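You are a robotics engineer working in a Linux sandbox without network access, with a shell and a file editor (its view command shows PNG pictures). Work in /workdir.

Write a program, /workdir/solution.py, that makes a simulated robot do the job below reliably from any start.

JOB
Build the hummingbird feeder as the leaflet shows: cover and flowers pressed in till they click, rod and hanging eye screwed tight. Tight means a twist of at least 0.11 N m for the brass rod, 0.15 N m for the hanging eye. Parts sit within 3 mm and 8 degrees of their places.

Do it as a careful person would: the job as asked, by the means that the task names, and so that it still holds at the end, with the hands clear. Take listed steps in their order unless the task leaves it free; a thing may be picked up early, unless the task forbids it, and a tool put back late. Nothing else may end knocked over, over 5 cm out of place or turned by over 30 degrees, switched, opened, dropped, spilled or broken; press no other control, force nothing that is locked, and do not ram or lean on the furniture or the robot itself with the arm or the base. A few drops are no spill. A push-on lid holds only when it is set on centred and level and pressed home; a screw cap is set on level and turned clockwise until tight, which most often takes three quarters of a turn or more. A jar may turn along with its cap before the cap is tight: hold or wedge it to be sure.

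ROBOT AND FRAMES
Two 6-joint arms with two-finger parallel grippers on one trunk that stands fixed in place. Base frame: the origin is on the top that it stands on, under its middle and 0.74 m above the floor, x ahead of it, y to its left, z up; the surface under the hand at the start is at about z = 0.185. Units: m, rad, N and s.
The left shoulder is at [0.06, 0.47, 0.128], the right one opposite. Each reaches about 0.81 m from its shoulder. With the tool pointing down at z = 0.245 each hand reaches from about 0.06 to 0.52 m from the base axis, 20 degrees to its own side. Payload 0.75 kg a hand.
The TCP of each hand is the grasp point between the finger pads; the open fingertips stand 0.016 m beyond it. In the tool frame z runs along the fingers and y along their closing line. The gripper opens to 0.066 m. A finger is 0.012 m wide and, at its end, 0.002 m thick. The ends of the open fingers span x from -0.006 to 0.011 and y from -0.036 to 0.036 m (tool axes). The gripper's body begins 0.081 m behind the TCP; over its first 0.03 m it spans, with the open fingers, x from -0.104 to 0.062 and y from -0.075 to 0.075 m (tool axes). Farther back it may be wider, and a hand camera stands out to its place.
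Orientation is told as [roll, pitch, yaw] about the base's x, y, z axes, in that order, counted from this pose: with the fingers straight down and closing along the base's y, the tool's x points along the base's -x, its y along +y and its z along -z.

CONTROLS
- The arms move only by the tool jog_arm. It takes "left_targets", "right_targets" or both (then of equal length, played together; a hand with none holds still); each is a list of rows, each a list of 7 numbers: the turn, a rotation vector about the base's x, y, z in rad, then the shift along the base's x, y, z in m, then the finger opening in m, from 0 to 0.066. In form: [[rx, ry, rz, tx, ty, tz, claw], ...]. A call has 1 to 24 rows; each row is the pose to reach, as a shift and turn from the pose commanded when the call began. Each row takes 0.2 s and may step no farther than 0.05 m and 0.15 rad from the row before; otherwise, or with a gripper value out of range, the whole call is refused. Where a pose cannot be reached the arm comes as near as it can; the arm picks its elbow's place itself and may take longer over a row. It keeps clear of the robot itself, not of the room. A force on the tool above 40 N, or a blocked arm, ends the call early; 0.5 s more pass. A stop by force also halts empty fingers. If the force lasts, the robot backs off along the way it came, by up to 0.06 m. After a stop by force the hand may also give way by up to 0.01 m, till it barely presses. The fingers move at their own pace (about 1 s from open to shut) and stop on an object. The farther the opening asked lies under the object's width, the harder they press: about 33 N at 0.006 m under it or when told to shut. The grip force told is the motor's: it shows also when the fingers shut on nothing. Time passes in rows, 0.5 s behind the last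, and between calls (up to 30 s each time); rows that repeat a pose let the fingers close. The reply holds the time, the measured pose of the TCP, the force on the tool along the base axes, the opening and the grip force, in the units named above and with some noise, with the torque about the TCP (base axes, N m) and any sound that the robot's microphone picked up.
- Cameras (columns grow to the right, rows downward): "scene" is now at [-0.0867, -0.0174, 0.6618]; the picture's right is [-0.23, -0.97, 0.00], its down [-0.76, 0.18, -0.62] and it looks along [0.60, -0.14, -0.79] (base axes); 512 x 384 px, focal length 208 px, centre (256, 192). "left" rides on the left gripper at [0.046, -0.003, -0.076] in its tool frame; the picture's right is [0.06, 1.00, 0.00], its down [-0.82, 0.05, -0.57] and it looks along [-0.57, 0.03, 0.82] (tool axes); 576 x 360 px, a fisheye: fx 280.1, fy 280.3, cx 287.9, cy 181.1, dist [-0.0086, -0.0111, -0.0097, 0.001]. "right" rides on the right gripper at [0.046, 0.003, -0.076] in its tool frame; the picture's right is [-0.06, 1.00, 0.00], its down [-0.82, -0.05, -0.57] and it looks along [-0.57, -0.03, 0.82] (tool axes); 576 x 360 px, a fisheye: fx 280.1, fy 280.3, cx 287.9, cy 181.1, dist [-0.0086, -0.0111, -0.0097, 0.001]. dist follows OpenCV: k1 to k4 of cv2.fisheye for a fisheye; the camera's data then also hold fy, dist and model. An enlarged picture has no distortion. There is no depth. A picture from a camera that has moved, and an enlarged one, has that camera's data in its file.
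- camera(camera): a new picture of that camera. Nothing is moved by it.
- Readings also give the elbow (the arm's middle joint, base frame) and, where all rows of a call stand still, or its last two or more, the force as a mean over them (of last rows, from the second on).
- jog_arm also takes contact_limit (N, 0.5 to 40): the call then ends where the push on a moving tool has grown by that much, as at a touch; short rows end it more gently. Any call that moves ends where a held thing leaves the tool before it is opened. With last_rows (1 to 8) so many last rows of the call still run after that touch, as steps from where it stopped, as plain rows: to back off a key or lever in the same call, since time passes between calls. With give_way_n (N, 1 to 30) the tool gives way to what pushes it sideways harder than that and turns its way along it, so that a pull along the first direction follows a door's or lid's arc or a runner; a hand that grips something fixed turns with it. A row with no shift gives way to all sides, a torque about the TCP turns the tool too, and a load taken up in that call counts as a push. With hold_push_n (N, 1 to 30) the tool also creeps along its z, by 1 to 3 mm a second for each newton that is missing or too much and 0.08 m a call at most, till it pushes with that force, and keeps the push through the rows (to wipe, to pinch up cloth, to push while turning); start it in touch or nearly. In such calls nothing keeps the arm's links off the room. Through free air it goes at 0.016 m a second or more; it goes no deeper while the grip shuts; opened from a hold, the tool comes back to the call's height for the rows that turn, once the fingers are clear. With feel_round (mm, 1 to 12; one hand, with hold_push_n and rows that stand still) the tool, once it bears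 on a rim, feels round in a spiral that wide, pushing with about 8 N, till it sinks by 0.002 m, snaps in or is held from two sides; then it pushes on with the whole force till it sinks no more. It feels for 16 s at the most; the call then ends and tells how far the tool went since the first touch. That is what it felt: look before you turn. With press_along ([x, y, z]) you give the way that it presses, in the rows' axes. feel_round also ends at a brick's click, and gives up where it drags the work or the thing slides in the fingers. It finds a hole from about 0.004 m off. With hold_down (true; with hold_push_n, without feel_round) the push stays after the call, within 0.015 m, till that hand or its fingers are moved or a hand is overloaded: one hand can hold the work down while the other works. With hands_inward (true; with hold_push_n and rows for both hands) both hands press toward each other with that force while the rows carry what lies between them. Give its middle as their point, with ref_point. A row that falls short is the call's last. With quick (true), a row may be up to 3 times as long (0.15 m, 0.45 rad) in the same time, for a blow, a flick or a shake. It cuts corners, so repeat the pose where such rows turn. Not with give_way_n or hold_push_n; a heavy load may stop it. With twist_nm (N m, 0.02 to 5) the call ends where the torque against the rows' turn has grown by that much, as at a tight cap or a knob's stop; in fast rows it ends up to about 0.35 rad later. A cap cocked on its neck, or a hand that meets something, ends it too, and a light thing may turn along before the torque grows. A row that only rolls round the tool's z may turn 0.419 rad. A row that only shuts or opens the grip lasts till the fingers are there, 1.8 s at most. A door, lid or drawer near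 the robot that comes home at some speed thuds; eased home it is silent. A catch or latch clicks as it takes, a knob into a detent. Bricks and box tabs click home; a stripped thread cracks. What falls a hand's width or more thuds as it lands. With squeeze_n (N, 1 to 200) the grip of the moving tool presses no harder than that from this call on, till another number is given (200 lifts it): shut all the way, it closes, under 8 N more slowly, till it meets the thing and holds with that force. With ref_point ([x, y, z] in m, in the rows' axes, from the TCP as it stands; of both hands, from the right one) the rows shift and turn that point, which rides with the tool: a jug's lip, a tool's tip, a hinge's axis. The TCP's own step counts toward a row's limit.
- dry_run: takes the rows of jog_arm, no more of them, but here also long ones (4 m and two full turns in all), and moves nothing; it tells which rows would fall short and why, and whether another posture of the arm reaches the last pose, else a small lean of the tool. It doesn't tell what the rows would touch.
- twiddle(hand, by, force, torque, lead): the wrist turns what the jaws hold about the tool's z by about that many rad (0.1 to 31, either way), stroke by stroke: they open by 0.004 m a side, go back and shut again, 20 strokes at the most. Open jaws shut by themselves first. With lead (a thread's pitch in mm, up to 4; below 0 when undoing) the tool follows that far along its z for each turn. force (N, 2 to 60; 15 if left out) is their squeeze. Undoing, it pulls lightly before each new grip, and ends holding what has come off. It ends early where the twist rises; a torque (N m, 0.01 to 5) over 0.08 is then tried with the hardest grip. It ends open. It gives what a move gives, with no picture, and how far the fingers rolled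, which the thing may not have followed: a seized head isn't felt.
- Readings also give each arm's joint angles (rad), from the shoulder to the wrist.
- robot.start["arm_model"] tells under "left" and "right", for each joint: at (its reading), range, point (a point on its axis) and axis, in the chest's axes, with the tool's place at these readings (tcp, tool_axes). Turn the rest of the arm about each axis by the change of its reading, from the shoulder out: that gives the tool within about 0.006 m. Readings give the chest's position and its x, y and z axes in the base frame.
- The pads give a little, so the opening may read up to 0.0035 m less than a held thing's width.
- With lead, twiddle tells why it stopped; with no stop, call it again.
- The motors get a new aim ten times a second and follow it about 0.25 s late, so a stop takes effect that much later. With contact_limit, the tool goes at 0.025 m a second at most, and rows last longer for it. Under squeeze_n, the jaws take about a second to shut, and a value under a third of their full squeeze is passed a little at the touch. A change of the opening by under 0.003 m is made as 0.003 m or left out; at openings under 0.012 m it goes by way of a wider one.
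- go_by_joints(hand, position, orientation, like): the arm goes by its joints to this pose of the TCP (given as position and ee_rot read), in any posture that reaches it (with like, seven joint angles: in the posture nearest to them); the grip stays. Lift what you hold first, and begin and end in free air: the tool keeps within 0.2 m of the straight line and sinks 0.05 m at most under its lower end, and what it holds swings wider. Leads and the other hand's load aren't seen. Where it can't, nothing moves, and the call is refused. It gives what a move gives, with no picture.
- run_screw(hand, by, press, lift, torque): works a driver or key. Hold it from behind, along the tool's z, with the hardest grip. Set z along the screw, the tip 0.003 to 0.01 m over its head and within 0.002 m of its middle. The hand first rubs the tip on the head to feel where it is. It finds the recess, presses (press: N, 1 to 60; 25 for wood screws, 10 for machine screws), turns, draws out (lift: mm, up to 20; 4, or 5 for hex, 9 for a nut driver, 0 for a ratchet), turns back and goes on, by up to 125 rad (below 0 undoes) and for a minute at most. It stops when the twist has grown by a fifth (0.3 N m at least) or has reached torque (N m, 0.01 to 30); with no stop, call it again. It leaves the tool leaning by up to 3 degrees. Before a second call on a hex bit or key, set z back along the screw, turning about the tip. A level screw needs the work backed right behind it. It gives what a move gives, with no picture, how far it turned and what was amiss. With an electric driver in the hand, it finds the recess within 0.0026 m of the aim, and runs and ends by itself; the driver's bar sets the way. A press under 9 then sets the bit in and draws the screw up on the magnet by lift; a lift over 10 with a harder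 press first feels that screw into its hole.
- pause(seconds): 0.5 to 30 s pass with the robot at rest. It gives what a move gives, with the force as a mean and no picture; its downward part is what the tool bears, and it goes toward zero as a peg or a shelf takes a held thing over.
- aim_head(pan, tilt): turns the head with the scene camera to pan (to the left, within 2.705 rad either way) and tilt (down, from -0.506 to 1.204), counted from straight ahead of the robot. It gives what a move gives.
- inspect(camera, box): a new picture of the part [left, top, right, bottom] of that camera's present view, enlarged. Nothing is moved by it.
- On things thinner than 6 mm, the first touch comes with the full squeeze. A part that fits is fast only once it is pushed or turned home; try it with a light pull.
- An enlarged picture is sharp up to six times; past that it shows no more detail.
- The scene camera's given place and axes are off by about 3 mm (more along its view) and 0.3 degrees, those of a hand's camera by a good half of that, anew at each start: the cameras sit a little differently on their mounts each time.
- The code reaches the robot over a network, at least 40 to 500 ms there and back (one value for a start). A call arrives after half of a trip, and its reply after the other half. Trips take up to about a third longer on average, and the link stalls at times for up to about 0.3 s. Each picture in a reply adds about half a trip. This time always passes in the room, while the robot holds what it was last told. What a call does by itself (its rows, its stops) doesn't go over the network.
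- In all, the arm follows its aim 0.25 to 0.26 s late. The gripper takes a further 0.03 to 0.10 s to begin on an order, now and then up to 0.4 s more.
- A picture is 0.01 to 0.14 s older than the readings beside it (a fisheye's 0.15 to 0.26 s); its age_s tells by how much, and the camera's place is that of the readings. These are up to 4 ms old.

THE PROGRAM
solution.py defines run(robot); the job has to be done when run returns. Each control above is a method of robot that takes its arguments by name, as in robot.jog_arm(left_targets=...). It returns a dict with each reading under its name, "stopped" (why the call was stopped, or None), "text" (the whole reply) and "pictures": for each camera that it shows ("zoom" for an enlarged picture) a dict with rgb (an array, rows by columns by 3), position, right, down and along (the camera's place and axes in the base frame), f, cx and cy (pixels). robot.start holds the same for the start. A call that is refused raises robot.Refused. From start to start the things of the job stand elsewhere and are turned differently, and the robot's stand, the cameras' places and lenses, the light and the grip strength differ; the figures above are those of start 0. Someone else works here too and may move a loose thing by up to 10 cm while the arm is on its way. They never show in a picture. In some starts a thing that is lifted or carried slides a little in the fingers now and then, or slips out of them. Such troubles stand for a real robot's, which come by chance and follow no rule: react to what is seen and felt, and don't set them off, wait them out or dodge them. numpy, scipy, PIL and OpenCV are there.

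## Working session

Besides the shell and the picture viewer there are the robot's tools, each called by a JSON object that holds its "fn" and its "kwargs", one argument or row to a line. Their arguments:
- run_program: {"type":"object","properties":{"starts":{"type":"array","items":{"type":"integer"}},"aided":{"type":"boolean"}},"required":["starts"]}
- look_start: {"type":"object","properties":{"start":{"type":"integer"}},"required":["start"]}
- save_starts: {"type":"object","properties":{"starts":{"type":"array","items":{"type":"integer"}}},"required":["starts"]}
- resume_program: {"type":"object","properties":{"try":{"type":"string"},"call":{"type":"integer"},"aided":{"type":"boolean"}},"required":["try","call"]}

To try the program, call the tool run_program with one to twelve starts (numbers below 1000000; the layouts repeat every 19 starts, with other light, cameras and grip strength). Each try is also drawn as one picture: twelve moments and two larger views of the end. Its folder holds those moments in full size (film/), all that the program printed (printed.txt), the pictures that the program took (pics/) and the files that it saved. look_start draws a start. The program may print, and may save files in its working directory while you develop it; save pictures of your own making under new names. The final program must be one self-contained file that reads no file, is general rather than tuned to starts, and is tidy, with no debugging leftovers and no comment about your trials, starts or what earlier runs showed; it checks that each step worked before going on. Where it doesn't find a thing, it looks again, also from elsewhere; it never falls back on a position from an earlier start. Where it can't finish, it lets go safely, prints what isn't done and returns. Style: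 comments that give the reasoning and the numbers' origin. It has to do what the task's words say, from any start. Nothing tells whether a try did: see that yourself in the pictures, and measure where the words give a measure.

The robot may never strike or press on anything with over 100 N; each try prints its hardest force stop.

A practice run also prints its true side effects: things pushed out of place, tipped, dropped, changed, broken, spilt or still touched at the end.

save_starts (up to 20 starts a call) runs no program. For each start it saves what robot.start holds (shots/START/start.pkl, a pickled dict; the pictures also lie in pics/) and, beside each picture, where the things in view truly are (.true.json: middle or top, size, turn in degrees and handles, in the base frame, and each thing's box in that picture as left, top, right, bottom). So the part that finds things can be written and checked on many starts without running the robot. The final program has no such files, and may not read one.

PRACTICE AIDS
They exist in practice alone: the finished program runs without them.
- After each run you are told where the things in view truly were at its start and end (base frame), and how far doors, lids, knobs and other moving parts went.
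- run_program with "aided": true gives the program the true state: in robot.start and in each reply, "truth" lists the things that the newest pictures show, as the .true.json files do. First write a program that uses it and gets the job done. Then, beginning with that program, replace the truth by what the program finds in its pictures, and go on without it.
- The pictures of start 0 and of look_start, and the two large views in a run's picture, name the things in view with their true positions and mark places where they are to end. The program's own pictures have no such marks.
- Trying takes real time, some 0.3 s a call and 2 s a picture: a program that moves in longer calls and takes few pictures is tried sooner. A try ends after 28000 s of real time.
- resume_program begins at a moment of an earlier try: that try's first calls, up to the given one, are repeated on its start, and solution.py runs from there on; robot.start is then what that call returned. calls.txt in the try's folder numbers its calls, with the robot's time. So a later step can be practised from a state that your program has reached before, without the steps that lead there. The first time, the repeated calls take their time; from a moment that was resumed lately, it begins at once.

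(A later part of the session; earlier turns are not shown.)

```bash
cd /workdir && ls && wc -l src/*.py && cat build.py && cat src/a_core.py
```

```text
bench.py
build.py
cp.py
d1.py
d2.py
d3.py
d4.py
d5.py
dev.py
e1.py
e2.py
e3.py
e4.py
e5.py
e6.py
ed.py
ev.py
f1.py
f2.py
f3.py
f4.py
fit0.py
g1.py
g2.py
g3.py
h1.py
h2.py
h3.py
h4.py
i1.py
i2.py
i3.py
i4.py
i5.py
i6.py
j1.py
j2.py
j3.py
j4.py
j5.py
j6.py
j7.py
j8.py
kin0.py
lg.py
lib0.py
mv.py
p1.py
p2.py
p3.py
p4.py
p5.py
p6.py
p7.py
p8.py
pics
rp.py
runs
sh.py
shots
solution.py
src
src_040
src_042
start0
tmp
tq.py
    96 src/a_core.py
   412 src/b_vision.py
   283 src/c_arm.py
   414 src/d_bench.py
   102 src/debug.py
    27 src/drop.py
     1 src/dropA.py
   459 src/e_job.py
    39 src/full.py
    33 src/t1.py
    41 src/t2.py
    17 src/t3.py
    29 src/t4.py
    21 src/t5.py
    24 src/t6.py
    21 src/t7.py
    16 src/t8.py
    13 src/t_noise.py
    21 src/t_servo.py
    17 src/t_survey.py
  2086 total
"""build.py [extra src names...] [state=path]"""
import sys,glob,base64
args=[a for a in sys.argv[1:] if '=' not in a and a!='stop'];st=[a[6:] for a in sys.argv[1:] if a.startswith('state=')]
parts=sorted(glob.glob('src/[a-h]_*.py'))+['src/'+a+'.py' for a in args]
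t=''.join(open(p).read() for p in parts)
if 'debug' in args: t+='\nSTATE=%r\n'%(base64.b64encode(open(st[0],'rb').read()) if st else None)
if 'debug' in args: t+='STOP_AT_TROUBLE=%r\n'%('stop' in sys.argv)
open('solution.py','w').write(t);exec(compile(t,'solution.py','exec'),{'__name__':'x'});print('built')
import itertools

import cv2
import numpy as np
from scipy.spatial import ConvexHull
from scipy.spatial.transform import Rotation

# ----------------------------------------------------------------------------------------------
# Poses: 4 x 4 matrices in the base frame. Lengths are millimetres; only the calls use metres.
# ----------------------------------------------------------------------------------------------

UP = np.array([0.0, 0.0, 1.0])
FINGERS_DOWN = np.diag([-1.0, 1.0, -1.0])
DEG = np.pi / 180


class Trouble(Exception):
    """A step did not work as it should. lost is a part that has to be sought again."""

    def __init__(self, text, lost=None):
        super().__init__(text)
        self.lost = lost


def norm(v):
    return float(np.linalg.norm(v))


def unit(v):
    return v / (np.linalg.norm(v, axis=-1, keepdims=True) + 1e-12)


def turn(vector):
    return Rotation.from_rotvec(vector).as_matrix()


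def turn_between(a, b):
    """The least rotation vector that takes the unit vector a to b."""
    return unit(np.cross(a, b)) * np.arccos(np.clip(a @ b, -1, 1))


def pose(place=(0, 0, 0), axes=np.eye(3)):
    result = np.eye(4)
    result[:3, :3], result[:3, 3] = axes, place
    return result


def inverse(a):
    return pose(-a[:3, :3].T @ a[:3, 3], a[:3, :3].T)


def carry(a, points):
    return np.asarray(points, float) @ a[:3, :3].T + a[:3, 3]


def shifted(a, by):
    return pose(a[:3, 3] + by, a[:3, :3])


def turned(a, vector, about):
    return pose(about + turn(vector) @ (a[:3, 3] - about), turn(vector) @ a[:3, :3])


def spun(a, angle):
    return a @ pose(axes=turn(UP * angle))


def difference(a, b):
    """The shift and the rotation vector that lead from pose a to pose b."""
    return b[:3, 3] - a[:3, 3], Rotation.from_matrix(b[:3, :3] @ a[:3, :3].T).as_rotvec()


def between(a, b, share):
    shift, vector = difference(a, b)
    return pose(a[:3, 3] + share * shift, turn(share * vector) @ a[:3, :3])


def lean_of(a):
    """The angle between a part's axis and the vertical."""
    return float(np.arccos(np.clip(a[2, 2], -1, 1)))


def upright(a):
    """The same place and heading, with the axis set vertical."""
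    return turned(a, turn_between(a[:3, 2], UP), a[:3, 3])


def tool_axes(heading, tilt):
    """The tool with its fingers tilted from straight down toward the heading, camera behind."""
    return Rotation.from_euler("ZY", [heading, -tilt]).as_matrix() @ FINGERS_DOWN


def camera_pose(data):
    return pose(1000 * np.asarray(data["position"], float),
                Rotation.from_matrix(np.array([data["right"], data["down"], data["along"]]).T).as_matrix())
```

```bash
cd /workdir && cat src/c_arm.py
```

```text
# ----------------------------------------------------------------------------------------------
# The arms. Joints here: waist, upper arm's elevation, elbow's bend, forearm roll, wrist pitch,
# wrist roll.
# ----------------------------------------------------------------------------------------------

OPEN = 66.0
WRIST_TO_TOOL = np.array([[0.0, 0, 1], [0, 1, 0], [-1, 0, 0]])
# A joint rests SAG short of its command under the arm's weight, and friction lets it stop up to
# SLACK to either side of that (rad): the middle and half the gap of where it stops coming from
# above and from below. The shoulder's grow with the wrist's reach, by the second row for each metre.
SAG = np.array([[0.0, -3, -5.5, 0, 0, 0], [0, 57, 0, 0, 0, 0]]) * 1e-3
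SLACK = np.array([[2.5, 6, 7, 1.5, 2.8, 3], [0, 29, 0, 0, 0, 0]]) * 1e-3
# N m a radian, from the torque readings while the tool is pressed on the table.
STIFFNESS = np.array([150.0, 300, 450, 63, 200, 30])
# The ranges of arm_model in these joints. The elbow stays bent and the wrist unstraightened,
# as the arm loses a freedom there.
LOWEST = np.array([-3.0, 0.17, 0.2, -2.9, 0.15, -3.0])
HIGHEST = np.array([3.0, 3.1, 2.85, 2.9, 2.17, 3.0])
# Kept free in plans, for the joints' offsets (up to 6 degrees) and for later corrections.
SPARE = np.array([0.1, 0.08, 0.28, 0.2, 0.12, 0.15])


class Arm:
    """One arm. Poses given to it and told by it are true ones, as far as it is calibrated."""

    def __init__(self, robot, side):
        self.robot, self.side = robot, side
        start = robot.start
        model = start["arm_model"][side]
        points = 1000 * np.array(model["point"] + [model["tcp"]])
        self.shoulder = points[1] + 1000 * np.array(start["chest position"])
        self.links = [norm(points[b] - points[a]) for a, b in ((1, 3), (3, 5), (5, 7))]
        self.offset, self.bias = np.zeros(6), np.zeros(6)
        self.opening, self.in_step, self.board = OPEN, False, np.zeros((0, 3))
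        self.held, self.grip, self.source, self.clicked = None, None, None, False
        self.take(start)
        self.command = self.joints
        self.mount = inverse(self.forward(self.joints)) @ camera_pose(start["pictures"][side])
        # The joints' zeros may each be some degrees off, but in such a way that the TCP is
        # only some millimetres off.
        rates = self.rates(np.array([0.0, 1.1, 1.3, 0.0, 1.3, 0.0]))[:3]
        self.certainty = np.diag(1 / (np.array([1.5, 1.5, 2, 3, 3, 3]) * DEG) ** 2) + rates.T @ rates / 4.0 ** 2

    def forward(self, joints):
        waist, upper, bend = joints[:3]
        angles = np.array([upper, upper - bend])
        out, up = self.links[:2] @ np.cos(angles), self.links[:2] @ np.sin(angles)
        axes = (Rotation.from_euler("ZY", [waist, bend - upper])
                * Rotation.from_euler("XYX", joints[3:])).as_matrix() @ WRIST_TO_TOOL
        return pose(self.shoulder + [out * np.cos(waist), out * np.sin(waist), up] + self.links[2] * axes[:, 2], axes)

    def backward(self, tool):
        first, second, hand = self.links
        wrist = tool[:3, 3] - hand * tool[:3, 2] - self.shoulder
        waist = np.arctan2(wrist[1], wrist[0])
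        bend = np.arccos(np.clip((wrist @ wrist - first ** 2 - second ** 2) / (2 * first * second), -1, 1))
        upper = (np.arctan2(wrist[2], norm(wrist[:2]))
                 + np.arctan2(second * np.sin(bend), first + second * np.cos(bend)))
        m = Rotation.from_euler("ZY", [waist, bend - upper]).as_matrix().T @ tool[:3, :3] @ WRIST_TO_TOOL.T
        return np.array([waist, upper, bend, np.arctan2(m[1, 0], -m[2, 0]),
                         np.arccos(np.clip(m[0, 0], -1, 1)), np.arctan2(m[0, 1], m[0, 2])])

    def rates(self, joints):
        """The tool's shift and turn for each radian of each joint."""
        here = self.forward(joints)
        return np.array([np.concatenate(difference(here, self.forward(joints + step)))
                         for step in 1e-6 * np.eye(6)]).T * 1e6

    def reaches(self, tool, spare=1.0):
        joints = self.backward(tool)
        return (np.all(joints - self.offset > LOWEST + spare * SPARE)
                and np.all(joints - self.offset < HIGHEST - spare * SPARE) and self.elbow_room(joints) > 15 * spare)

    def elbow_room(self, joints):
        """The gap between the leaflet's board and the links, taken as rows of balls. The upper arm
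        runs 0.2 rad above the line to the elbow and then hooks down to it."""
        upper, lower = joints[1], joints[1] - joints[2]
        above, to_elbow, onward = (np.array([np.cos(joints[0]) * np.cos(a), np.sin(joints[0]) * np.cos(a), np.sin(a)])
                                   for a in (upper + 0.2, upper, lower))
        lengths = np.linspace(0, 300, 11)
        balls = self.shoulder + np.vstack([np.outer(lengths, above), self.links[0] * to_elbow + np.outer(lengths, onward)])
        radii = np.r_[[35] * 11, 65, [45] * 10]
        return (np.linalg.norm(balls[:, None] - self.board, axis=2) - radii[:, None]).min(initial=1e3)

    def strain(self, tool):
        """A cost for a rolled wrist and a stretched elbow, which make small moves inexact. With the
        elbow bent by under 0.65 rad, friction alone can read as the 40 N that stop a move."""
        joints = self.backward(tool)
        return 4 * max(0, 0.9 - joints[2]) ** 2 + 0.3 * joints[3] ** 2 + 0.08 * joints[5] ** 2

    def within_reach(self, tool):
        """The pose, drawn toward the shoulder as far as needed."""
        for _ in range(60):
            if self.backward(tool)[2] > LOWEST[2] + 0.1:
                break
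            tool = shifted(tool, 5 * unit((self.shoulder - tool[:3, 3]) * (1, 1, 0)))
        return tool

    def heading_to(self, place):
        return np.arctan2(place[1] - self.shoulder[1], place[0] - self.shoulder[0])

    def distance_to(self, place):
        return norm(place[:2] - self.shoulder[:2])

    @property
    def tool(self):
        return self.forward(self.joints + self.offset)

    def command_for(self, joints, way=0):
        """The command under which joints that turn this way stop at these readings."""
        reach = self.links[0] * np.cos(joints[1]) + self.links[1] * np.cos(joints[1] - joints[2])
        return joints + self.bias + (1, max(reach, 200) / 1000) @ (SAG + way * SLACK)

    def take(self, reply):
        """Takes over the readings of a reply."""
        axes = Rotation.from_euler("xyz", reply[self.side + "_ee_rot"]).as_matrix() @ FINGERS_DOWN
        self.joints = self.backward(pose(1000 * np.array(reply[self.side + "_position"]), axes))
        self.width = 1000 * reply[self.side + "_gripper_width"]
        self.force = np.array(reply[self.side + "_contact_force"])
        self.torque = np.array(reply[self.side + "_ft_torque"])
        self.clicked |= "snap" in reply["text"]
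        self.reply = reply

    def calibrate(self, sight):
        """Learns the joints' offsets from a level part: it seems to lean as the camera does. One
        that leans far more than they can account for really does."""
        rows = self.rates(sight.picture.joints + self.offset)[3:5]
        errors = turn_between(sight.pose[:3, 2], UP)[:2]
        noise = 9 * sight.spread[3:5, 3:5] + np.eye(2) * (0.2 * DEG) ** 2
        # The offsets drift a little with posture and load, so old sights fade.
        spread = np.linalg.inv(self.certainty) + np.eye(6) * (0.02 * DEG) ** 2
        if errors @ np.linalg.solve(rows @ spread @ rows.T + noise, errors) > 25:
            return
        self.certainty = np.linalg.inv(spread) + rows.T @ np.linalg.solve(noise, rows)
        self.offset = self.offset + np.linalg.solve(self.certainty, rows.T @ np.linalg.solve(noise, errors))

    def jump(self, goal):
        """Rows count from the last command, which no reading tells, and which a stop of either
        arm shifts. This move gives it outright. If it is refused, rows still do, only less exactly."""
        joints = self.backward(goal) - self.offset
        command = self.command_for(joints, np.sign(np.round(joints - self.joints, 2)))
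        sent = self.forward(command)
        angles = Rotation.from_matrix(sent[:3, :3] @ FINGERS_DOWN).as_euler("xyz")
        try:
            self.take(self.robot.go_by_joints(hand=self.side, position=(sent[:3, 3] / 1000).tolist(),
                                              orientation=angles.tolist(),
                                              like=list(self.reply[self.side + "_joint angles"])))
            self.command, self.in_step = command, True
        except self.robot.Refused:
            self.move(goal)

    def send(self, commands, rest=0, **options):
        """Plays joint commands, and then so many rows at rest. Gives why it was stopped, if it was."""
        path = [self.command]
        for a, b in zip([self.command, *commands], commands):
            # A row may step 50 mm and 0.15 rad, or 0.419 rad if it only rolls.
            most = 0.135 if any((b - a)[:5]) else 0.4
            steps = [self.rates(joints) @ (b - a) for joints in (a, b)]
            count = max(max(norm(step[:3]) / 45, norm(step[3:]) / most) for step in steps)
            path += list(np.linspace(a, b, int(count) + 2)[1:])
        path += path[-1:] * rest
        for first in range(0, len(path) - 1, 24):
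            piece, rows = path[first:first + 25], []
            for joints in piece[1:]:
                shift, vector = difference(self.forward(piece[0]), self.forward(joints))
                rows.append([float(v) for v in (*vector, *shift / 1000, self.opening / 1000)])
            self.take(self.robot.jog_arm(**{self.side + "_targets": rows}, **options))
            self.command = piece[-1]
            if self.reply["stopped"]:
                self.command, self.in_step = self.joints, False
                break
        return self.reply["stopped"]

    def follow(self, route, touching=False):
        """Runs through joint readings. A joint that is to turn gets its slack added at once, so
        that all set off together. One that isn't rests in the middle of it, where it stays put."""
        ways = np.diff([self.joints, *route], axis=0)
        ways = np.sign(ways) * (abs(ways) > 2e-4)
        if self.send([self.command_for(joints, way) for joints, way in zip(route, ways)], 1):
            raise Trouble(f"the {self.side} arm was stopped: {self.reply['stopped']}")
        miss = (route[-1] - self.joints) * abs(ways[-1]) * (not touching)
        if self.in_step:
            # Each call lands some mrad off by chance, so only a share of the miss is believed.
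            self.bias = self.bias + 0.2 * np.clip(miss, -0.01, 0.01)
        else:
            self.command = self.command - miss

    def line(self, start, goal, speed):
        """The joint readings, row by row, of a straight line at the speed in mm a second."""
        shift, vector = difference(start, goal)
        count = int(np.ceil(max(norm(shift) / (0.2 * speed), norm(vector) / 0.12) - 1e-3))
        return [self.backward(between(start, goal, (i + 1) / count)) - self.offset for i in range(count)]

    def swing(self, start, goal, speed):
        """The same for a move in which all joints turn evenly."""
        count = max(len(self.line(start, goal, speed)), 1)
        return list(np.linspace(self.backward(start), self.backward(goal), count + 1)[1:] - self.offset)

    def move(self, goal, speed=120.0, touching=False):
        self.follow(self.line(self.tool, goal, speed) or [self.joints], touching)

    def steer(self, point, target):
        """The turns of shoulder, forearm and wrist that take a point of the tool to the target.
        The shoulder gives the height, the other two the place; they have the least slack."""
        step, free = np.zeros(6), [1, 3, 4]
        for _ in range(2):
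            joints = self.joints + self.offset + step
            tool, rates = self.forward(joints), self.rates(joints)[:, free]
            rates = rates[:3] + np.cross(rates[3:].T, tool[:3, :3] @ point).T
            step[free] += np.linalg.lstsq(rates, target - carry(tool, point), rcond=0.02)[0]
        return step

    def aim(self, point, target, within):
        """Trims the wrist till the shoulder alone would take the point to the target."""
        for _ in range(5):
            step = self.steer(point, target) * (0, 0, 0, 1, 1, 0)
            step *= np.linalg.norm(self.rates(self.joints)[:2] * step, axis=0) > within
            if not any(step):
                break
            self.follow([self.joints + step])

    def dip(self, by, touching=True):
        """Sinks by the shoulder alone. If that is held up, no other joint runs on sideways."""
        step = np.array([0, -by / self.rates(self.joints)[2, 1], 0, 0, 0, 0])
        self.follow([self.joints + step * share for share in np.linspace(0, 1, int(abs(by) / 5) + 2)[1:]], touching)

    def settle(self, goal, within=0.6):
        """Corrects by the readings till the TCP is at the goal. A dip lands 2 mm off by chance."""
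        for _ in range(2):
            shift, vector = difference(self.tool, goal)
            if norm(shift[:2]) > 4 or norm(vector) > 1.5 * DEG:
                self.move(goal, 40)
        for _ in range(5):
            self.aim(np.zeros(3), goal[:3, 3], within)
            if abs(self.tool[2, 3] - goal[2, 3]) < 1.6:
                break
            self.dip(0.8 * (self.tool[2, 3] - goal[2, 3]), touching=False)

    def wiggle(self):
        """Shakes the fingers 2.5 mm to and fro, each way twice, and goes on pressing as before."""
        self.send([self.command + 0.012 * way * np.eye(6)[joint] for joint in (3, 4) for way in (1, 0, -1, 0) * 2], 1)

    def bearing(self, force):
        """How far the soft joints' commands must lie ahead to bear straight down with a force."""
        return -force * self.rates(self.joints)[2] / 1000 / STIFFNESS

    def bear(self, force):
        """The reading holds the joints' friction too, which fades over some seconds of pressing."""
        for _ in range(5):
            if self.force[2] > force - 3:
                break
            self.send([self.command + self.bearing(min(force - self.force[2], 9))], 1)

    def press(self, most, step=4.0):
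        """Presses harder and harder, till something clicks or the force is reached."""
        for _ in range(int(1.6 * most / step)):
            if self.clicked or self.force[2] > most or self.send([self.command + self.bearing(step)], 2):
                break

    def roll(self, to, step=0.39, sink=0.0, **options):
        """Turns the wrist alone, by steps of so many rad a row, sinking that many mm a turn."""
        by = to - self.command[5]
        change = np.linalg.solve(self.rates(self.joints), [0, 0, -sink * by / (2 * np.pi), 0, 0, 0])
        change[5] = by
        shares = np.linspace(0, 1, int(abs(by) / step) + 2)[1:]
        return self.send(list(self.command + np.outer(shares, change)), 1, **options)

    def twist(self, point, by, force):
        """Turns clockwise about the vertical through a point of the tool, bearing down."""
        route = [self.backward(turned(self.tool, -UP * a, carry(self.tool, point))) - self.offset
                 for a in np.linspace(0, by, 7)[1:]]
        self.follow([joints + self.bearing(force) for joints in route], touching=True)

    def relax(self, opening=None):
        """Takes back whatever the command lies beyond a touch. Fingers that open meanwhile neither
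        slide down what they held nor lift it."""
        self.opening = min(opening or self.opening, OPEN)
        self.send(list(np.linspace(self.command, self.command_for(self.joints), 4)[1:]), 3 if opening else 1)

    def shut(self):
        self.opening = 0.0
        self.send([self.command], 2)
```

```bash
cd /workdir && cat src/d_bench.py
```

```text
# ----------------------------------------------------------------------------------------------
# The bench: what lies where, how to look at it, and how to move and grip among it.
# ----------------------------------------------------------------------------------------------

# For each part: the width that the fingers shut on, and how high above its foot their ends are.
# The rod's 12 mm keep its top 6 mm short of the gripper's body.
HOLDS = {BASIN: (16, 39), RING: (6, 16), COVER: (34, 16.5), FLOWER: (27, 13), ROD: (22, 12), MOAT: (48, 9), EYE: (22, 7)}
# How far a small part leans when it has fallen over, from the rims that it then rests on.
FALLEN = {FLOWER: (53, 90, 180), ROD: (91.5,), EYE: (90,), MOAT: (90, 180)}
# Parts match by 0.7 to 0.95, and the best of a whole table's other things by about 0.6. A fit that
# is some mm off gets to 0.55, but to only 0.35 for the cover with its flowers, whose creases are faint.
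GOOD, SURE, LIKELY, LIKELY_GROUP = 0.75, 0.65, 0.57, 0.45
# How a held part may have swung, in degrees about the tool's axes: most parts about the line
# between the pads, the ring about its wire, or round the fingers as they shut on its curve.
SWINGS = [(0, y, 0) for y in (0, 8, -8, 16, -16, 26, -26, 38, -38)]
RING_SWINGS = [(x, 0, z) for x in (0, 5, -5, 10, -10, 16, -16) for z in (0, 6, -6)]
SLIDES = 0, 4, 8, 13, -4  # And how far it may have slid down, or been pushed up.
TRAY = 5.0  # The trays' floors lie this far above the table.
NOWHERE = np.array([0, 0, -1e3])  # The place of a part that hasn't been seen yet.


class Part:
    """A part stands by itself, or rides on a base and is then placed in that one's frame."""

    def __init__(self, shape, place):
        self.shape, self.base, self.local, self.fast = shape, None, place, False

    @property
    def pose(self):
        return self.base.pose @ self.local if self.base else self.local

    @pose.setter
    def pose(self, place):
        self.local = inverse(self.base.pose) @ place if self.base else place

    @property
    def place(self):
        return self.pose[:3, 3]

    @property
    def middle(self):
        return carry(self.pose, self.shape.middle)

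    def ride(self, base, seat, fast=False):
        """Puts the part on its seat in the base's frame, with the spin that it has."""
        self.local = pose(seat, upright(inverse(base.pose) @ self.pose)[:3, :3])
        self.base, self.fast = base, fast


def backed(tool, by):
    return shifted(tool, -by * tool[:3, 2])


def heading_of(a):
    return np.arctan2(a[1, 0], a[0, 0])


def at_rest(shape, place):
    """A part that stands is level, whatever the camera's small errors make of it. A wide one shows
    its lean well enough to tell that it rests on a tray's rim."""
    return upright(place) if lean_of(place) < (2 if shape.radius > 50 else 12) * DEG else place


def lowest(shape, place):
    return carry(place, shape.points)[:, 2].min()


def holds(shape):
    """Ways to hold a part: a cost, and the tool's pose in the part's frame. One that has fallen over
    may need any tilt, also a negative one, which puts the camera on the tool's upper side."""
    tilts = np.arange(-172.5, 181, 7.5) if shape in FALLEN else np.arange(0, 61, 7.5)
    for tilt, degrees in itertools.product(tilts * DEG, range(0, 360, 15)):
        # The pads touch 4 mm from their ends, which is 12 mm beyond the TCP. A tilted finger
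        # has a corner lower than that, so it grips higher.
        height = HOLDS[shape][1] + 4 + 4 * abs(np.sin(tilt)) * np.clip(2 * np.cos(tilt), -1, 1)
        angle, cost = degrees * DEG, abs(tilt) + 2 * (tilt < 0)
        if shape is RING:
            # By the wire, midway between two spokes.
            for side in (1, -1) if degrees % 90 == 45 and tilt < 0.3 else ():
                wire_at = (96.1 * np.cos(angle), 96.1 * np.sin(angle), height)
                yield cost, backed(pose(wire_at, tool_axes(angle + side * np.pi / 2, tilt)), 12)
        # The eye's ring must lie along the fingers, unless these come from the side and pass under it.
        elif not (shape is EYE and degrees % 180 and abs(tilt) < 0.9):
            # Between its petals a flower has two of them on each finger, and can't rock.
            cost += 0.5 * (shape is FLOWER and degrees % 60 != 0)
            yield cost, backed(pose((0, 0, height), tool_axes(angle, tilt)), 12)


def laid(shape, heading, lean, spot):
    """A part on a floor with its middle over the spot, leaning so many degrees toward the heading.
    The eye's ring then lies level."""
    axes = Rotation.from_euler("ZYZ", [heading, lean * DEG, np.pi / 2 * (shape is EYE)]).as_matrix()
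    return pose(spot - axes @ shape.middle * (1, 1, 0) - UP * lowest(shape, pose(axes=axes)), axes)


def resting(shape, floor, fallen):
    """How a part may lie over the origin. A wide one doesn't fall over, but may land on something."""
    standing = pose((0, 0, floor))
    if shape not in FALLEN:
        return variations(shape, standing, (0, 12, 24, 36), ticks(0.3, 0.11, 2)) if fallen else [standing]
    guesses = [standing]
    for lean in FALLEN[shape] if fallen else ():
        headings = ticks(np.pi, 8 / shape.size, 20) if lean < 180 else [0]
        guesses += [laid(shape, heading, lean, UP * floor) for heading in headings]
    return [varied for guess in guesses for varied in spins(shape, guess, 6)]


class Bench:
    def __init__(self, robot):
        self.robot = robot
        self.arms = Arm(robot, "left"), Arm(robot, "right")
        self.head = robot.start["pictures"]["scene"]
        self.parts = [Part(shape, pose(NOWHERE)) for shape in (BASIN, RING, COVER, *[FLOWER] * 3, ROD, MOAT, EYE)]
        self.missing = list(self.parts)
        self.middle, self.near_edge, self.attempt = None, -1e3, 0
        # The head's pole stands on the origin, on a foot of 55 mm radius.
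        top = camera_pose(self.head)[:3, 3]
        self.pole = np.vstack([circle(55, 40)[::4, :3]] + [circle(30, 0)[::5, :3] + top * z / top[2] for z in range(50, 400, 25)])

    def part(self, shape):
        return next(part for part in self.parts if part.shape is shape)

    def other(self, arm):
        return self.arms[arm is self.arms[0]]

    @property
    def known(self):
        return [part for part in self.parts if part not in self.missing and part.base not in self.missing]

    # ---- Looking ----

    def zoom(self, arm, point, radius):
        """An enlarged picture round a point, by an arm's camera or, with None, by the head's."""
        data = self.robot.start["pictures"][arm.side] if arm else self.head
        local = carry(inverse(arm.tool @ arm.mount if arm else camera_pose(data)), point)
        # Under 60 mm of radius, a millimetre would be more pixels than a fit can bridge.
        angle, wide = np.arccos(local[2] / norm(local)), np.arctan(max(radius, 60) / norm(local))
        # A fisheye's pixels go with the angle off its axis, a plain camera's with the tangent.
        off, half = (angle, wide) if arm else (np.tan(min(angle, 1.3)), wide / np.cos(min(angle, 1.0)) ** 1.5)
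        size = np.array(np.shape(data["rgb"])[1::-1])
        side = int(np.clip(2 * data["f"] * half, 96, size.min()))
        corner = np.clip([data["cx"], data["cy"]] + data["f"] * off * unit(local[:2]) - side / 2, 0, size - side)
        box = [int(v) + extra for extra in (0, side) for v in corner]
        data = self.robot.inspect(camera=arm.side if arm else "scene", box=box)["pictures"]["zoom"]
        picture = Picture(data, arm, [])
        if arm:
            arm.joints = picture.joints
            picture.screens = [(block, arm.mount) for block in gripper_blocks(arm.width, 1.5)[:2]]
        else:
            picture.screens = [(block, inverse(hand.tool) @ picture.pose)
                               for hand in self.arms for block in gripper_blocks(hand.width, 5)]
        return picture

    def whole(self, part):
        """The shape of a part with all that is fast to it."""
        members = [(other.shape, other.local) for other in self.parts if other.base is part and other.fast]
        return Group([(part.shape, np.eye(4))] + members) if members else part.shape

    def others(self, part):
        return [(other.shape, other.pose) for other in self.known if other is not part
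                and not (other.base is part and other.fast) and norm(other.place - part.place) < 200]

    def sight_of(self, part, picture, reach, doubt, any_spin=False, guesses=None):
        """The sight of a part near where it is thought to be."""
        return locate(self.whole(part), picture, guesses or [part.pose], reach, doubt, self.others(part), any_spin)

    def expect(self, part, sight):
        if sight.match < (LIKELY if sight.shape is part.shape else LIKELY_GROUP):
            raise Trouble(f"the {part.shape.name} isn't where it should be", part)
        return sight

    def measure(self, part, *where, **how):
        return self.expect(part, self.sight_of(part, *where, **how))

    def look(self, arm, part, reach, any_spin=False):
        """Measures a part that is at rest, with a hand's camera."""
        picture = self.zoom(arm, part.middle, 1.1 * part.shape.size + reach)
        sight = self.sight_of(part, picture, reach, picture.doubt(part.pose, reach), any_spin)
        if sight.match < SURE:
            # It may have landed on something, or lie aslant.
            sight = max(sight, self.sight_of(part, picture, 25, (25, 20, 0.2), True), key=lambda s: s.match)
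        self.expect(part, sight)
        if part.shape.radius > 50 and sight.match > GOOD:
            arm.calibrate(sight)
        part.pose = at_rest(part.shape, sight.pose)
        return sight

    def aim_head(self, point):
        way = point - camera_pose(self.head)[:3, 3]
        self.robot.aim_head(pan=0.0, tilt=float(min(np.arctan2(-way[2], way[0]), 1.2)))
        self.head = self.robot.camera(camera="scene")["pictures"]["scene"]

    def find_middle(self):
        """The red parts show even in the wide picture, and tell how far ahead the work lies."""
        self.aim_head(np.array([350.0, 0, 0]))
        picture = Picture(self.head, None, [])
        camera, rays = picture.pose, picture.rays(np.argwhere(colour_mask(picture.rgb, "red").T))
        rays = rays[rays[:, 2] < -1]
        spots = camera[:3, 3] + rays * ((15 - camera[2, 3]) / rays[:, 2:])
        spots = spots[(abs(spots[:, 0] - 300) < 450) & (abs(spots[:, 1]) < 550)]
        if not len(spots):
            raise Trouble("no red part is in view")
        self.middle = np.array([np.median(spots[:, 0]) + 70, 0, 0])
        self.aim_head(self.middle)

    def find_leaflet(self):
        """It stands just behind the parts. Where it is out of the head's view, it is out of the elbows' way."""
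        self.near_edge = min([self.middle[0] - 60] + [part.place[0] for part in self.known]) - 120
        guesses = [spun(pose((self.near_edge - 115, 0, 0)), angle) for angle in ticks(0.13, 0.03, 3)]
        sight = locate(LEAFLET, Picture(self.head, None, []), guesses, 160, (100, 0.1, 0.001))
        if sight.match > LIKELY_GROUP:
            for arm in self.arms:
                arm.board = carry(sight.pose, BOARD[:, :3])

    def search(self, views, fallen=False):
        """Seeks the missing parts in these pictures, each given with the square that it covers."""
        for part in sorted(self.missing, key=lambda part: -part.shape.size):
            alike = [other for other in self.missing if other.shape is part.shape]
            if alike[:1] != [part]:
                continue
            shape, others, sights = self.whole(part), [(other.shape, other.pose) for other in self.known], []
            floor = TRAY - min([0] + [other.local[2, 3] for other in self.parts if other.base is part])
            for picture, middle, reach in views:
                squares = [(middle, reach, floor)]
                if fallen and part.shape in FALLEN:
                    squares += [(place[:3, 3], 80, place[2, 3] + 12) for other, place in others if other is COVER]
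                for middle, reach, height in squares:
                    sights += scan(shape, picture, middle, reach, resting(part.shape, height, fallen), others)
            for sight in sorted(sights, key=lambda s: -s.match * s.shown ** 0.2):
                middle = carry(sight.pose, shape.middle)
                if (alike and sight.match > SURE and sight.shown > 0.5
                        and all(norm(other.middle - middle) > 22 for other in self.known
                                if max(other.shape.radius, shape.radius) < 50)):
                    alike[-1].pose = at_rest(part.shape, sight.pose)
                    self.missing.remove(alike.pop())

    def search_by_head(self):
        if self.missing:
            spots = [self.middle + (0, y, 0) for y in (-270, 0, 270)]
            views = [(self.zoom(None, spot, 210), spot, 250) for spot in spots]
            self.search(views)

    def free_arm(self, place):
        return min(self.arms, key=lambda arm: (bool(arm.held), arm.distance_to(place)))

    def look_again(self, part):
        """A part may have stayed where it was, and only have shown badly from one side."""
        self.missing.remove(part)
        try:
            found = self.view(self.free_arm(part.place), part).match > SURE
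        except Trouble:
            found = False
        if not found:
            self.missing.append(part)

    def search_by_hands(self):
        """Small parts, and fallen ones, show better from near by. The fingers leave a strip of about
        200 mm in view, so the hands sweep the table in strips, from where the part was lost on."""
        strips = [self.middle + (0, y, 0) for y in (220, 380, 540, 70, -70, -220, -380, -540)]
        while self.missing and strips:
            lost = self.missing[0].place
            strip = strips.pop(int(np.argmin([abs(strip[1] - lost[1]) for strip in strips])) if lost[2] > NOWHERE[2] else 0)
            arm = self.free_arm(strip)
            self.park(self.other(arm))
            try:
                self.face(arm, strip + (20, 0, 0), 320)
            except Trouble:
                continue
            views = [(self.zoom(arm, spot, 135), spot, 80) for spot in (strip + (90, 0, 0), strip - (90, 0, 0))]
            self.search(views)
            self.search(views, fallen=True)
        if self.missing:
            raise Trouble("can't find the " + ", ".join(part.shape.name for part in self.missing))

    # ---- Moving ----

    def clearance(self, arm, tools, width, gripped=None, floor=TRAY):
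        """The least gap, over these poses, between all things and the gripper with its load. With
        a gripped part, the gripper alone counts, and that part doesn't."""
        part = gripped or arm.held
        load = [other for other in self.parts if part and part in (other, other.base)]
        blocks = gripper_blocks(width)
        if not gripped:
            blocks += [Block(carry(arm.grip @ inverse(part.pose) @ other.pose, other.shape.hull)) for other in load]
        corners = np.vstack([block.corners for block in blocks])
        points = np.vstack([self.pole] + [carry(other.pose, other.shape.points) for other in self.known
                                          if other is not gripped and (gripped or other not in load)])
        # A part that is missing may stand anywhere.
        floor += max((other.shape.height for other in self.missing), default=0)
        head, least = camera_pose(self.head)[:3, 3], 1e3
        for tool in tools:
            local = carry(inverse(tool), points)
            x, y, z = carry(tool, corners).T
            # The leaflet stands under the head's line of sight to the near edge of the parts.
            leaflet = x - self.near_edge - (head[0] - self.near_edge) * z / head[2]
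            # From 600 mm to the side on, there may be a top at z = 185 with dishes on it.
            walls = np.r_[leaflet[z < 290], 600 - abs(y[z < 240])]
            least = min(least, z.min() - floor, walls.min(initial=1e3), *(block.gap(local) for block in blocks))
        return least

    def travel(self, arm, goal, speed=170.0):
        """Goes up, across and down, no higher than it takes to pass 15 mm clear of everything."""
        start = arm.tool
        for height in min(start[2, 3], goal[2, 3]) + np.arange(0, 330, 15):
            ends = [arm.within_reach(shifted(end, UP * max(0, height - end[2, 3]))) for end in (start, goal)]
            across = np.linspace(*(arm.backward(end) for end in ends), 16)
            if self.clearance(arm, map(arm.forward, across), arm.width) > 15:
                break
        else:
            raise Trouble(f"the {arm.side} arm has no free way")
        arm.follow(arm.line(start, ends[0], speed) + arm.swing(*ends, speed) + arm.line(ends[1], goal, speed))
        arm.jump(goal)

    def park(self, arm):
        """Out of the head's view and of the other arm's way."""
        place = arm.shoulder * (1, 0.96, 0) + (270, 0, 260)
        if norm(arm.tool[:3, 3] - place) > 40:
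            self.travel(arm, pose(place, tool_axes(arm.heading_to(place), 0.2)), 220)

    def face(self, arm, point, distance):
        """Takes a hand's camera to where it has a point in the open space before the fingers.
        Each new attempt at a step looks from another side."""
        sides = np.roll((0, 0.5, -0.5, 1.0, -1.0), -self.attempt)
        for further, aside, tilt in itertools.product((0, 40, 80, 140), sides, (0, 0.2, 0.4, 0.6, 0.8, 1.0)):
            axes = tool_axes(arm.heading_to(point) + aside, tilt)
            # 30 degrees off the tool's z, the point is about in the middle of the picture.
            tool = pose(point - axes @ (arm.mount[:3, 3] + (distance + further) * np.array([-0.5, 0, 0.866])), axes)
            if arm.reaches(tool) and self.clearance(arm, [tool], OPEN) > 22:
                arm.opening = OPEN
                return self.travel(arm, tool)
        raise Trouble(f"the {arm.side} hand can't get near enough to look")

    def view(self, arm, part):
        if part in self.missing:
            raise Trouble(f"the {part.shape.name} hasn't been found")
        self.park(self.other(arm))
        self.face(arm, part.middle, max(140, 2.7 * part.shape.size))
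        return self.look(arm, part, 25, any_spin=True)

    # ---- Gripping ----

    def crowding(self, arm, part, place, hold):
        """A cost for fingers that come near other things, shut on the part or opened from it."""
        tools, width = [place @ hold, shifted(place @ hold, UP * 20)], HOLDS[part.shape][0]
        gap = min(self.clearance(arm, tools, min(opening, OPEN), part, min(TRAY, lowest(part.shape, place)))
                  for opening in (width, width + 16))
        # A plan keeps 1 mm more, as the part is never gripped just as planned.
        return 0.1 * max(0, 6 - gap) if gap > (0.5 if arm.held else 1.5) else np.inf

    def placing(self, arm, part, seat, hold, rise):
        """The best spin of a seat for this hold, and its cost. It must be reached from above too."""
        options, best, spare = [], (np.inf, None), 0.7 if arm.held else 1.0
        for angle in np.arange(0, 360, 10) * DEG:
            tool = spun(seat, angle) @ hold
            if tool[2, 2] < -0.4 and arm.reaches(tool, spare) and arm.reaches(shifted(tool, UP * rise), spare / 2):
                # With one of the cover's ports toward the arm, the boss hides neither of the others.
                ports = 1 + np.cos(3 * (heading_of(spun(seat, angle)) - arm.heading_to(seat[:3, 3])))
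                options.append((arm.strain(tool) + 0.5 * ports * (part.shape is COVER), angle))
        for cost, angle in sorted(options):
            if cost < best[0]:
                best = min(best, (cost + self.crowding(arm, part, spun(seat, angle), hold), angle), key=lambda b: b[0])
        return best

    def plan_hold(self, arm, part, seat, rise):
        """The easiest hold with which the part can be both taken and put on its seat, or None.
        The fingers come down from above, so they had best close on a level line."""
        options = [(cost + arm.strain(tool) + 2 * abs(tool[2, 1]), hold) for cost, hold in holds(part.shape)
                   if (tool := part.pose @ hold)[2, 2] < -0.4 and abs(tool[2, 1]) < 0.4 and arm.reaches(tool)]
        best = np.inf, None
        for cost, hold in sorted(options, key=lambda option: option[0]):
            if cost < best[0]:
                cost += self.crowding(arm, part, part.pose, hold)
            if cost < best[0]:
                best = min(best, (cost + self.placing(arm, part, seat, hold, rise)[0], hold), key=lambda b: b[0])
        return best[1]

    def grasp(self, arm, part, hold):
        width = HOLDS[part.shape][0]
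        self.travel(arm, shifted(part.pose @ hold, UP * 30))
        self.look(arm, part, 8)
        arm.opening = min(width + 16, OPEN)
        arm.move(shifted(part.pose @ hold, UP * 24), 30)
        arm.move(shifted(part.pose @ hold, UP), 40)
        arm.settle(part.pose @ hold)
        arm.grip, arm.source = inverse(arm.tool) @ part.pose, part.pose
        arm.shut()
        if abs(arm.width - width) > 4.5 or arm.width < 2.5:
            raise Trouble(f"the fingers didn't shut on the {part.shape.name}", part)
        arm.held = part
        arm.move(arm.within_reach(shifted(arm.tool, UP * 30)), 50)
        self.check_grip(arm)

    def check_grip(self, arm, picture=None):
        """Measures how the part sits in the fingers now. It may have swung about the pads, or slid."""
        part = arm.held
        picture = picture or self.zoom(arm, carry(arm.tool @ arm.grip, part.shape.middle), 1.2 * part.shape.size + 12)
        part.pose = picture.tool @ arm.grip
        # Where few edges show, a free fit wanders. Only a clearly better one proves a move.
        best = fit(self.whole(part), picture, part.pose, (0.003, 0.003, 1e-4), self.others(part))
        moved = [shifted(picture.tool @ turned(arm.grip, np.array(swing) * DEG, 12 * UP), -UP * slide)
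                 for swing in (RING_SWINGS if part.shape is RING else SWINGS) for slide in SLIDES]
        for guesses, reach, doubt in ((moved[:1], 4, (4, 4, 0.04)), (moved, 8, (4, 3, 0.03))):
            sight = self.sight_of(part, picture, reach, doubt, guesses=guesses)
            best = sight if sight.match > best.match + 0.05 else best
            if best.match > GOOD:
                break
        part.pose = self.expect(part, best).pose
        arm.grip = arm.mount @ best.local

    def release(self, arm):
        arm.held.pose, arm.held = at_rest(arm.held.shape, arm.tool @ arm.grip), None
        arm.relax(arm.width + 16)
```

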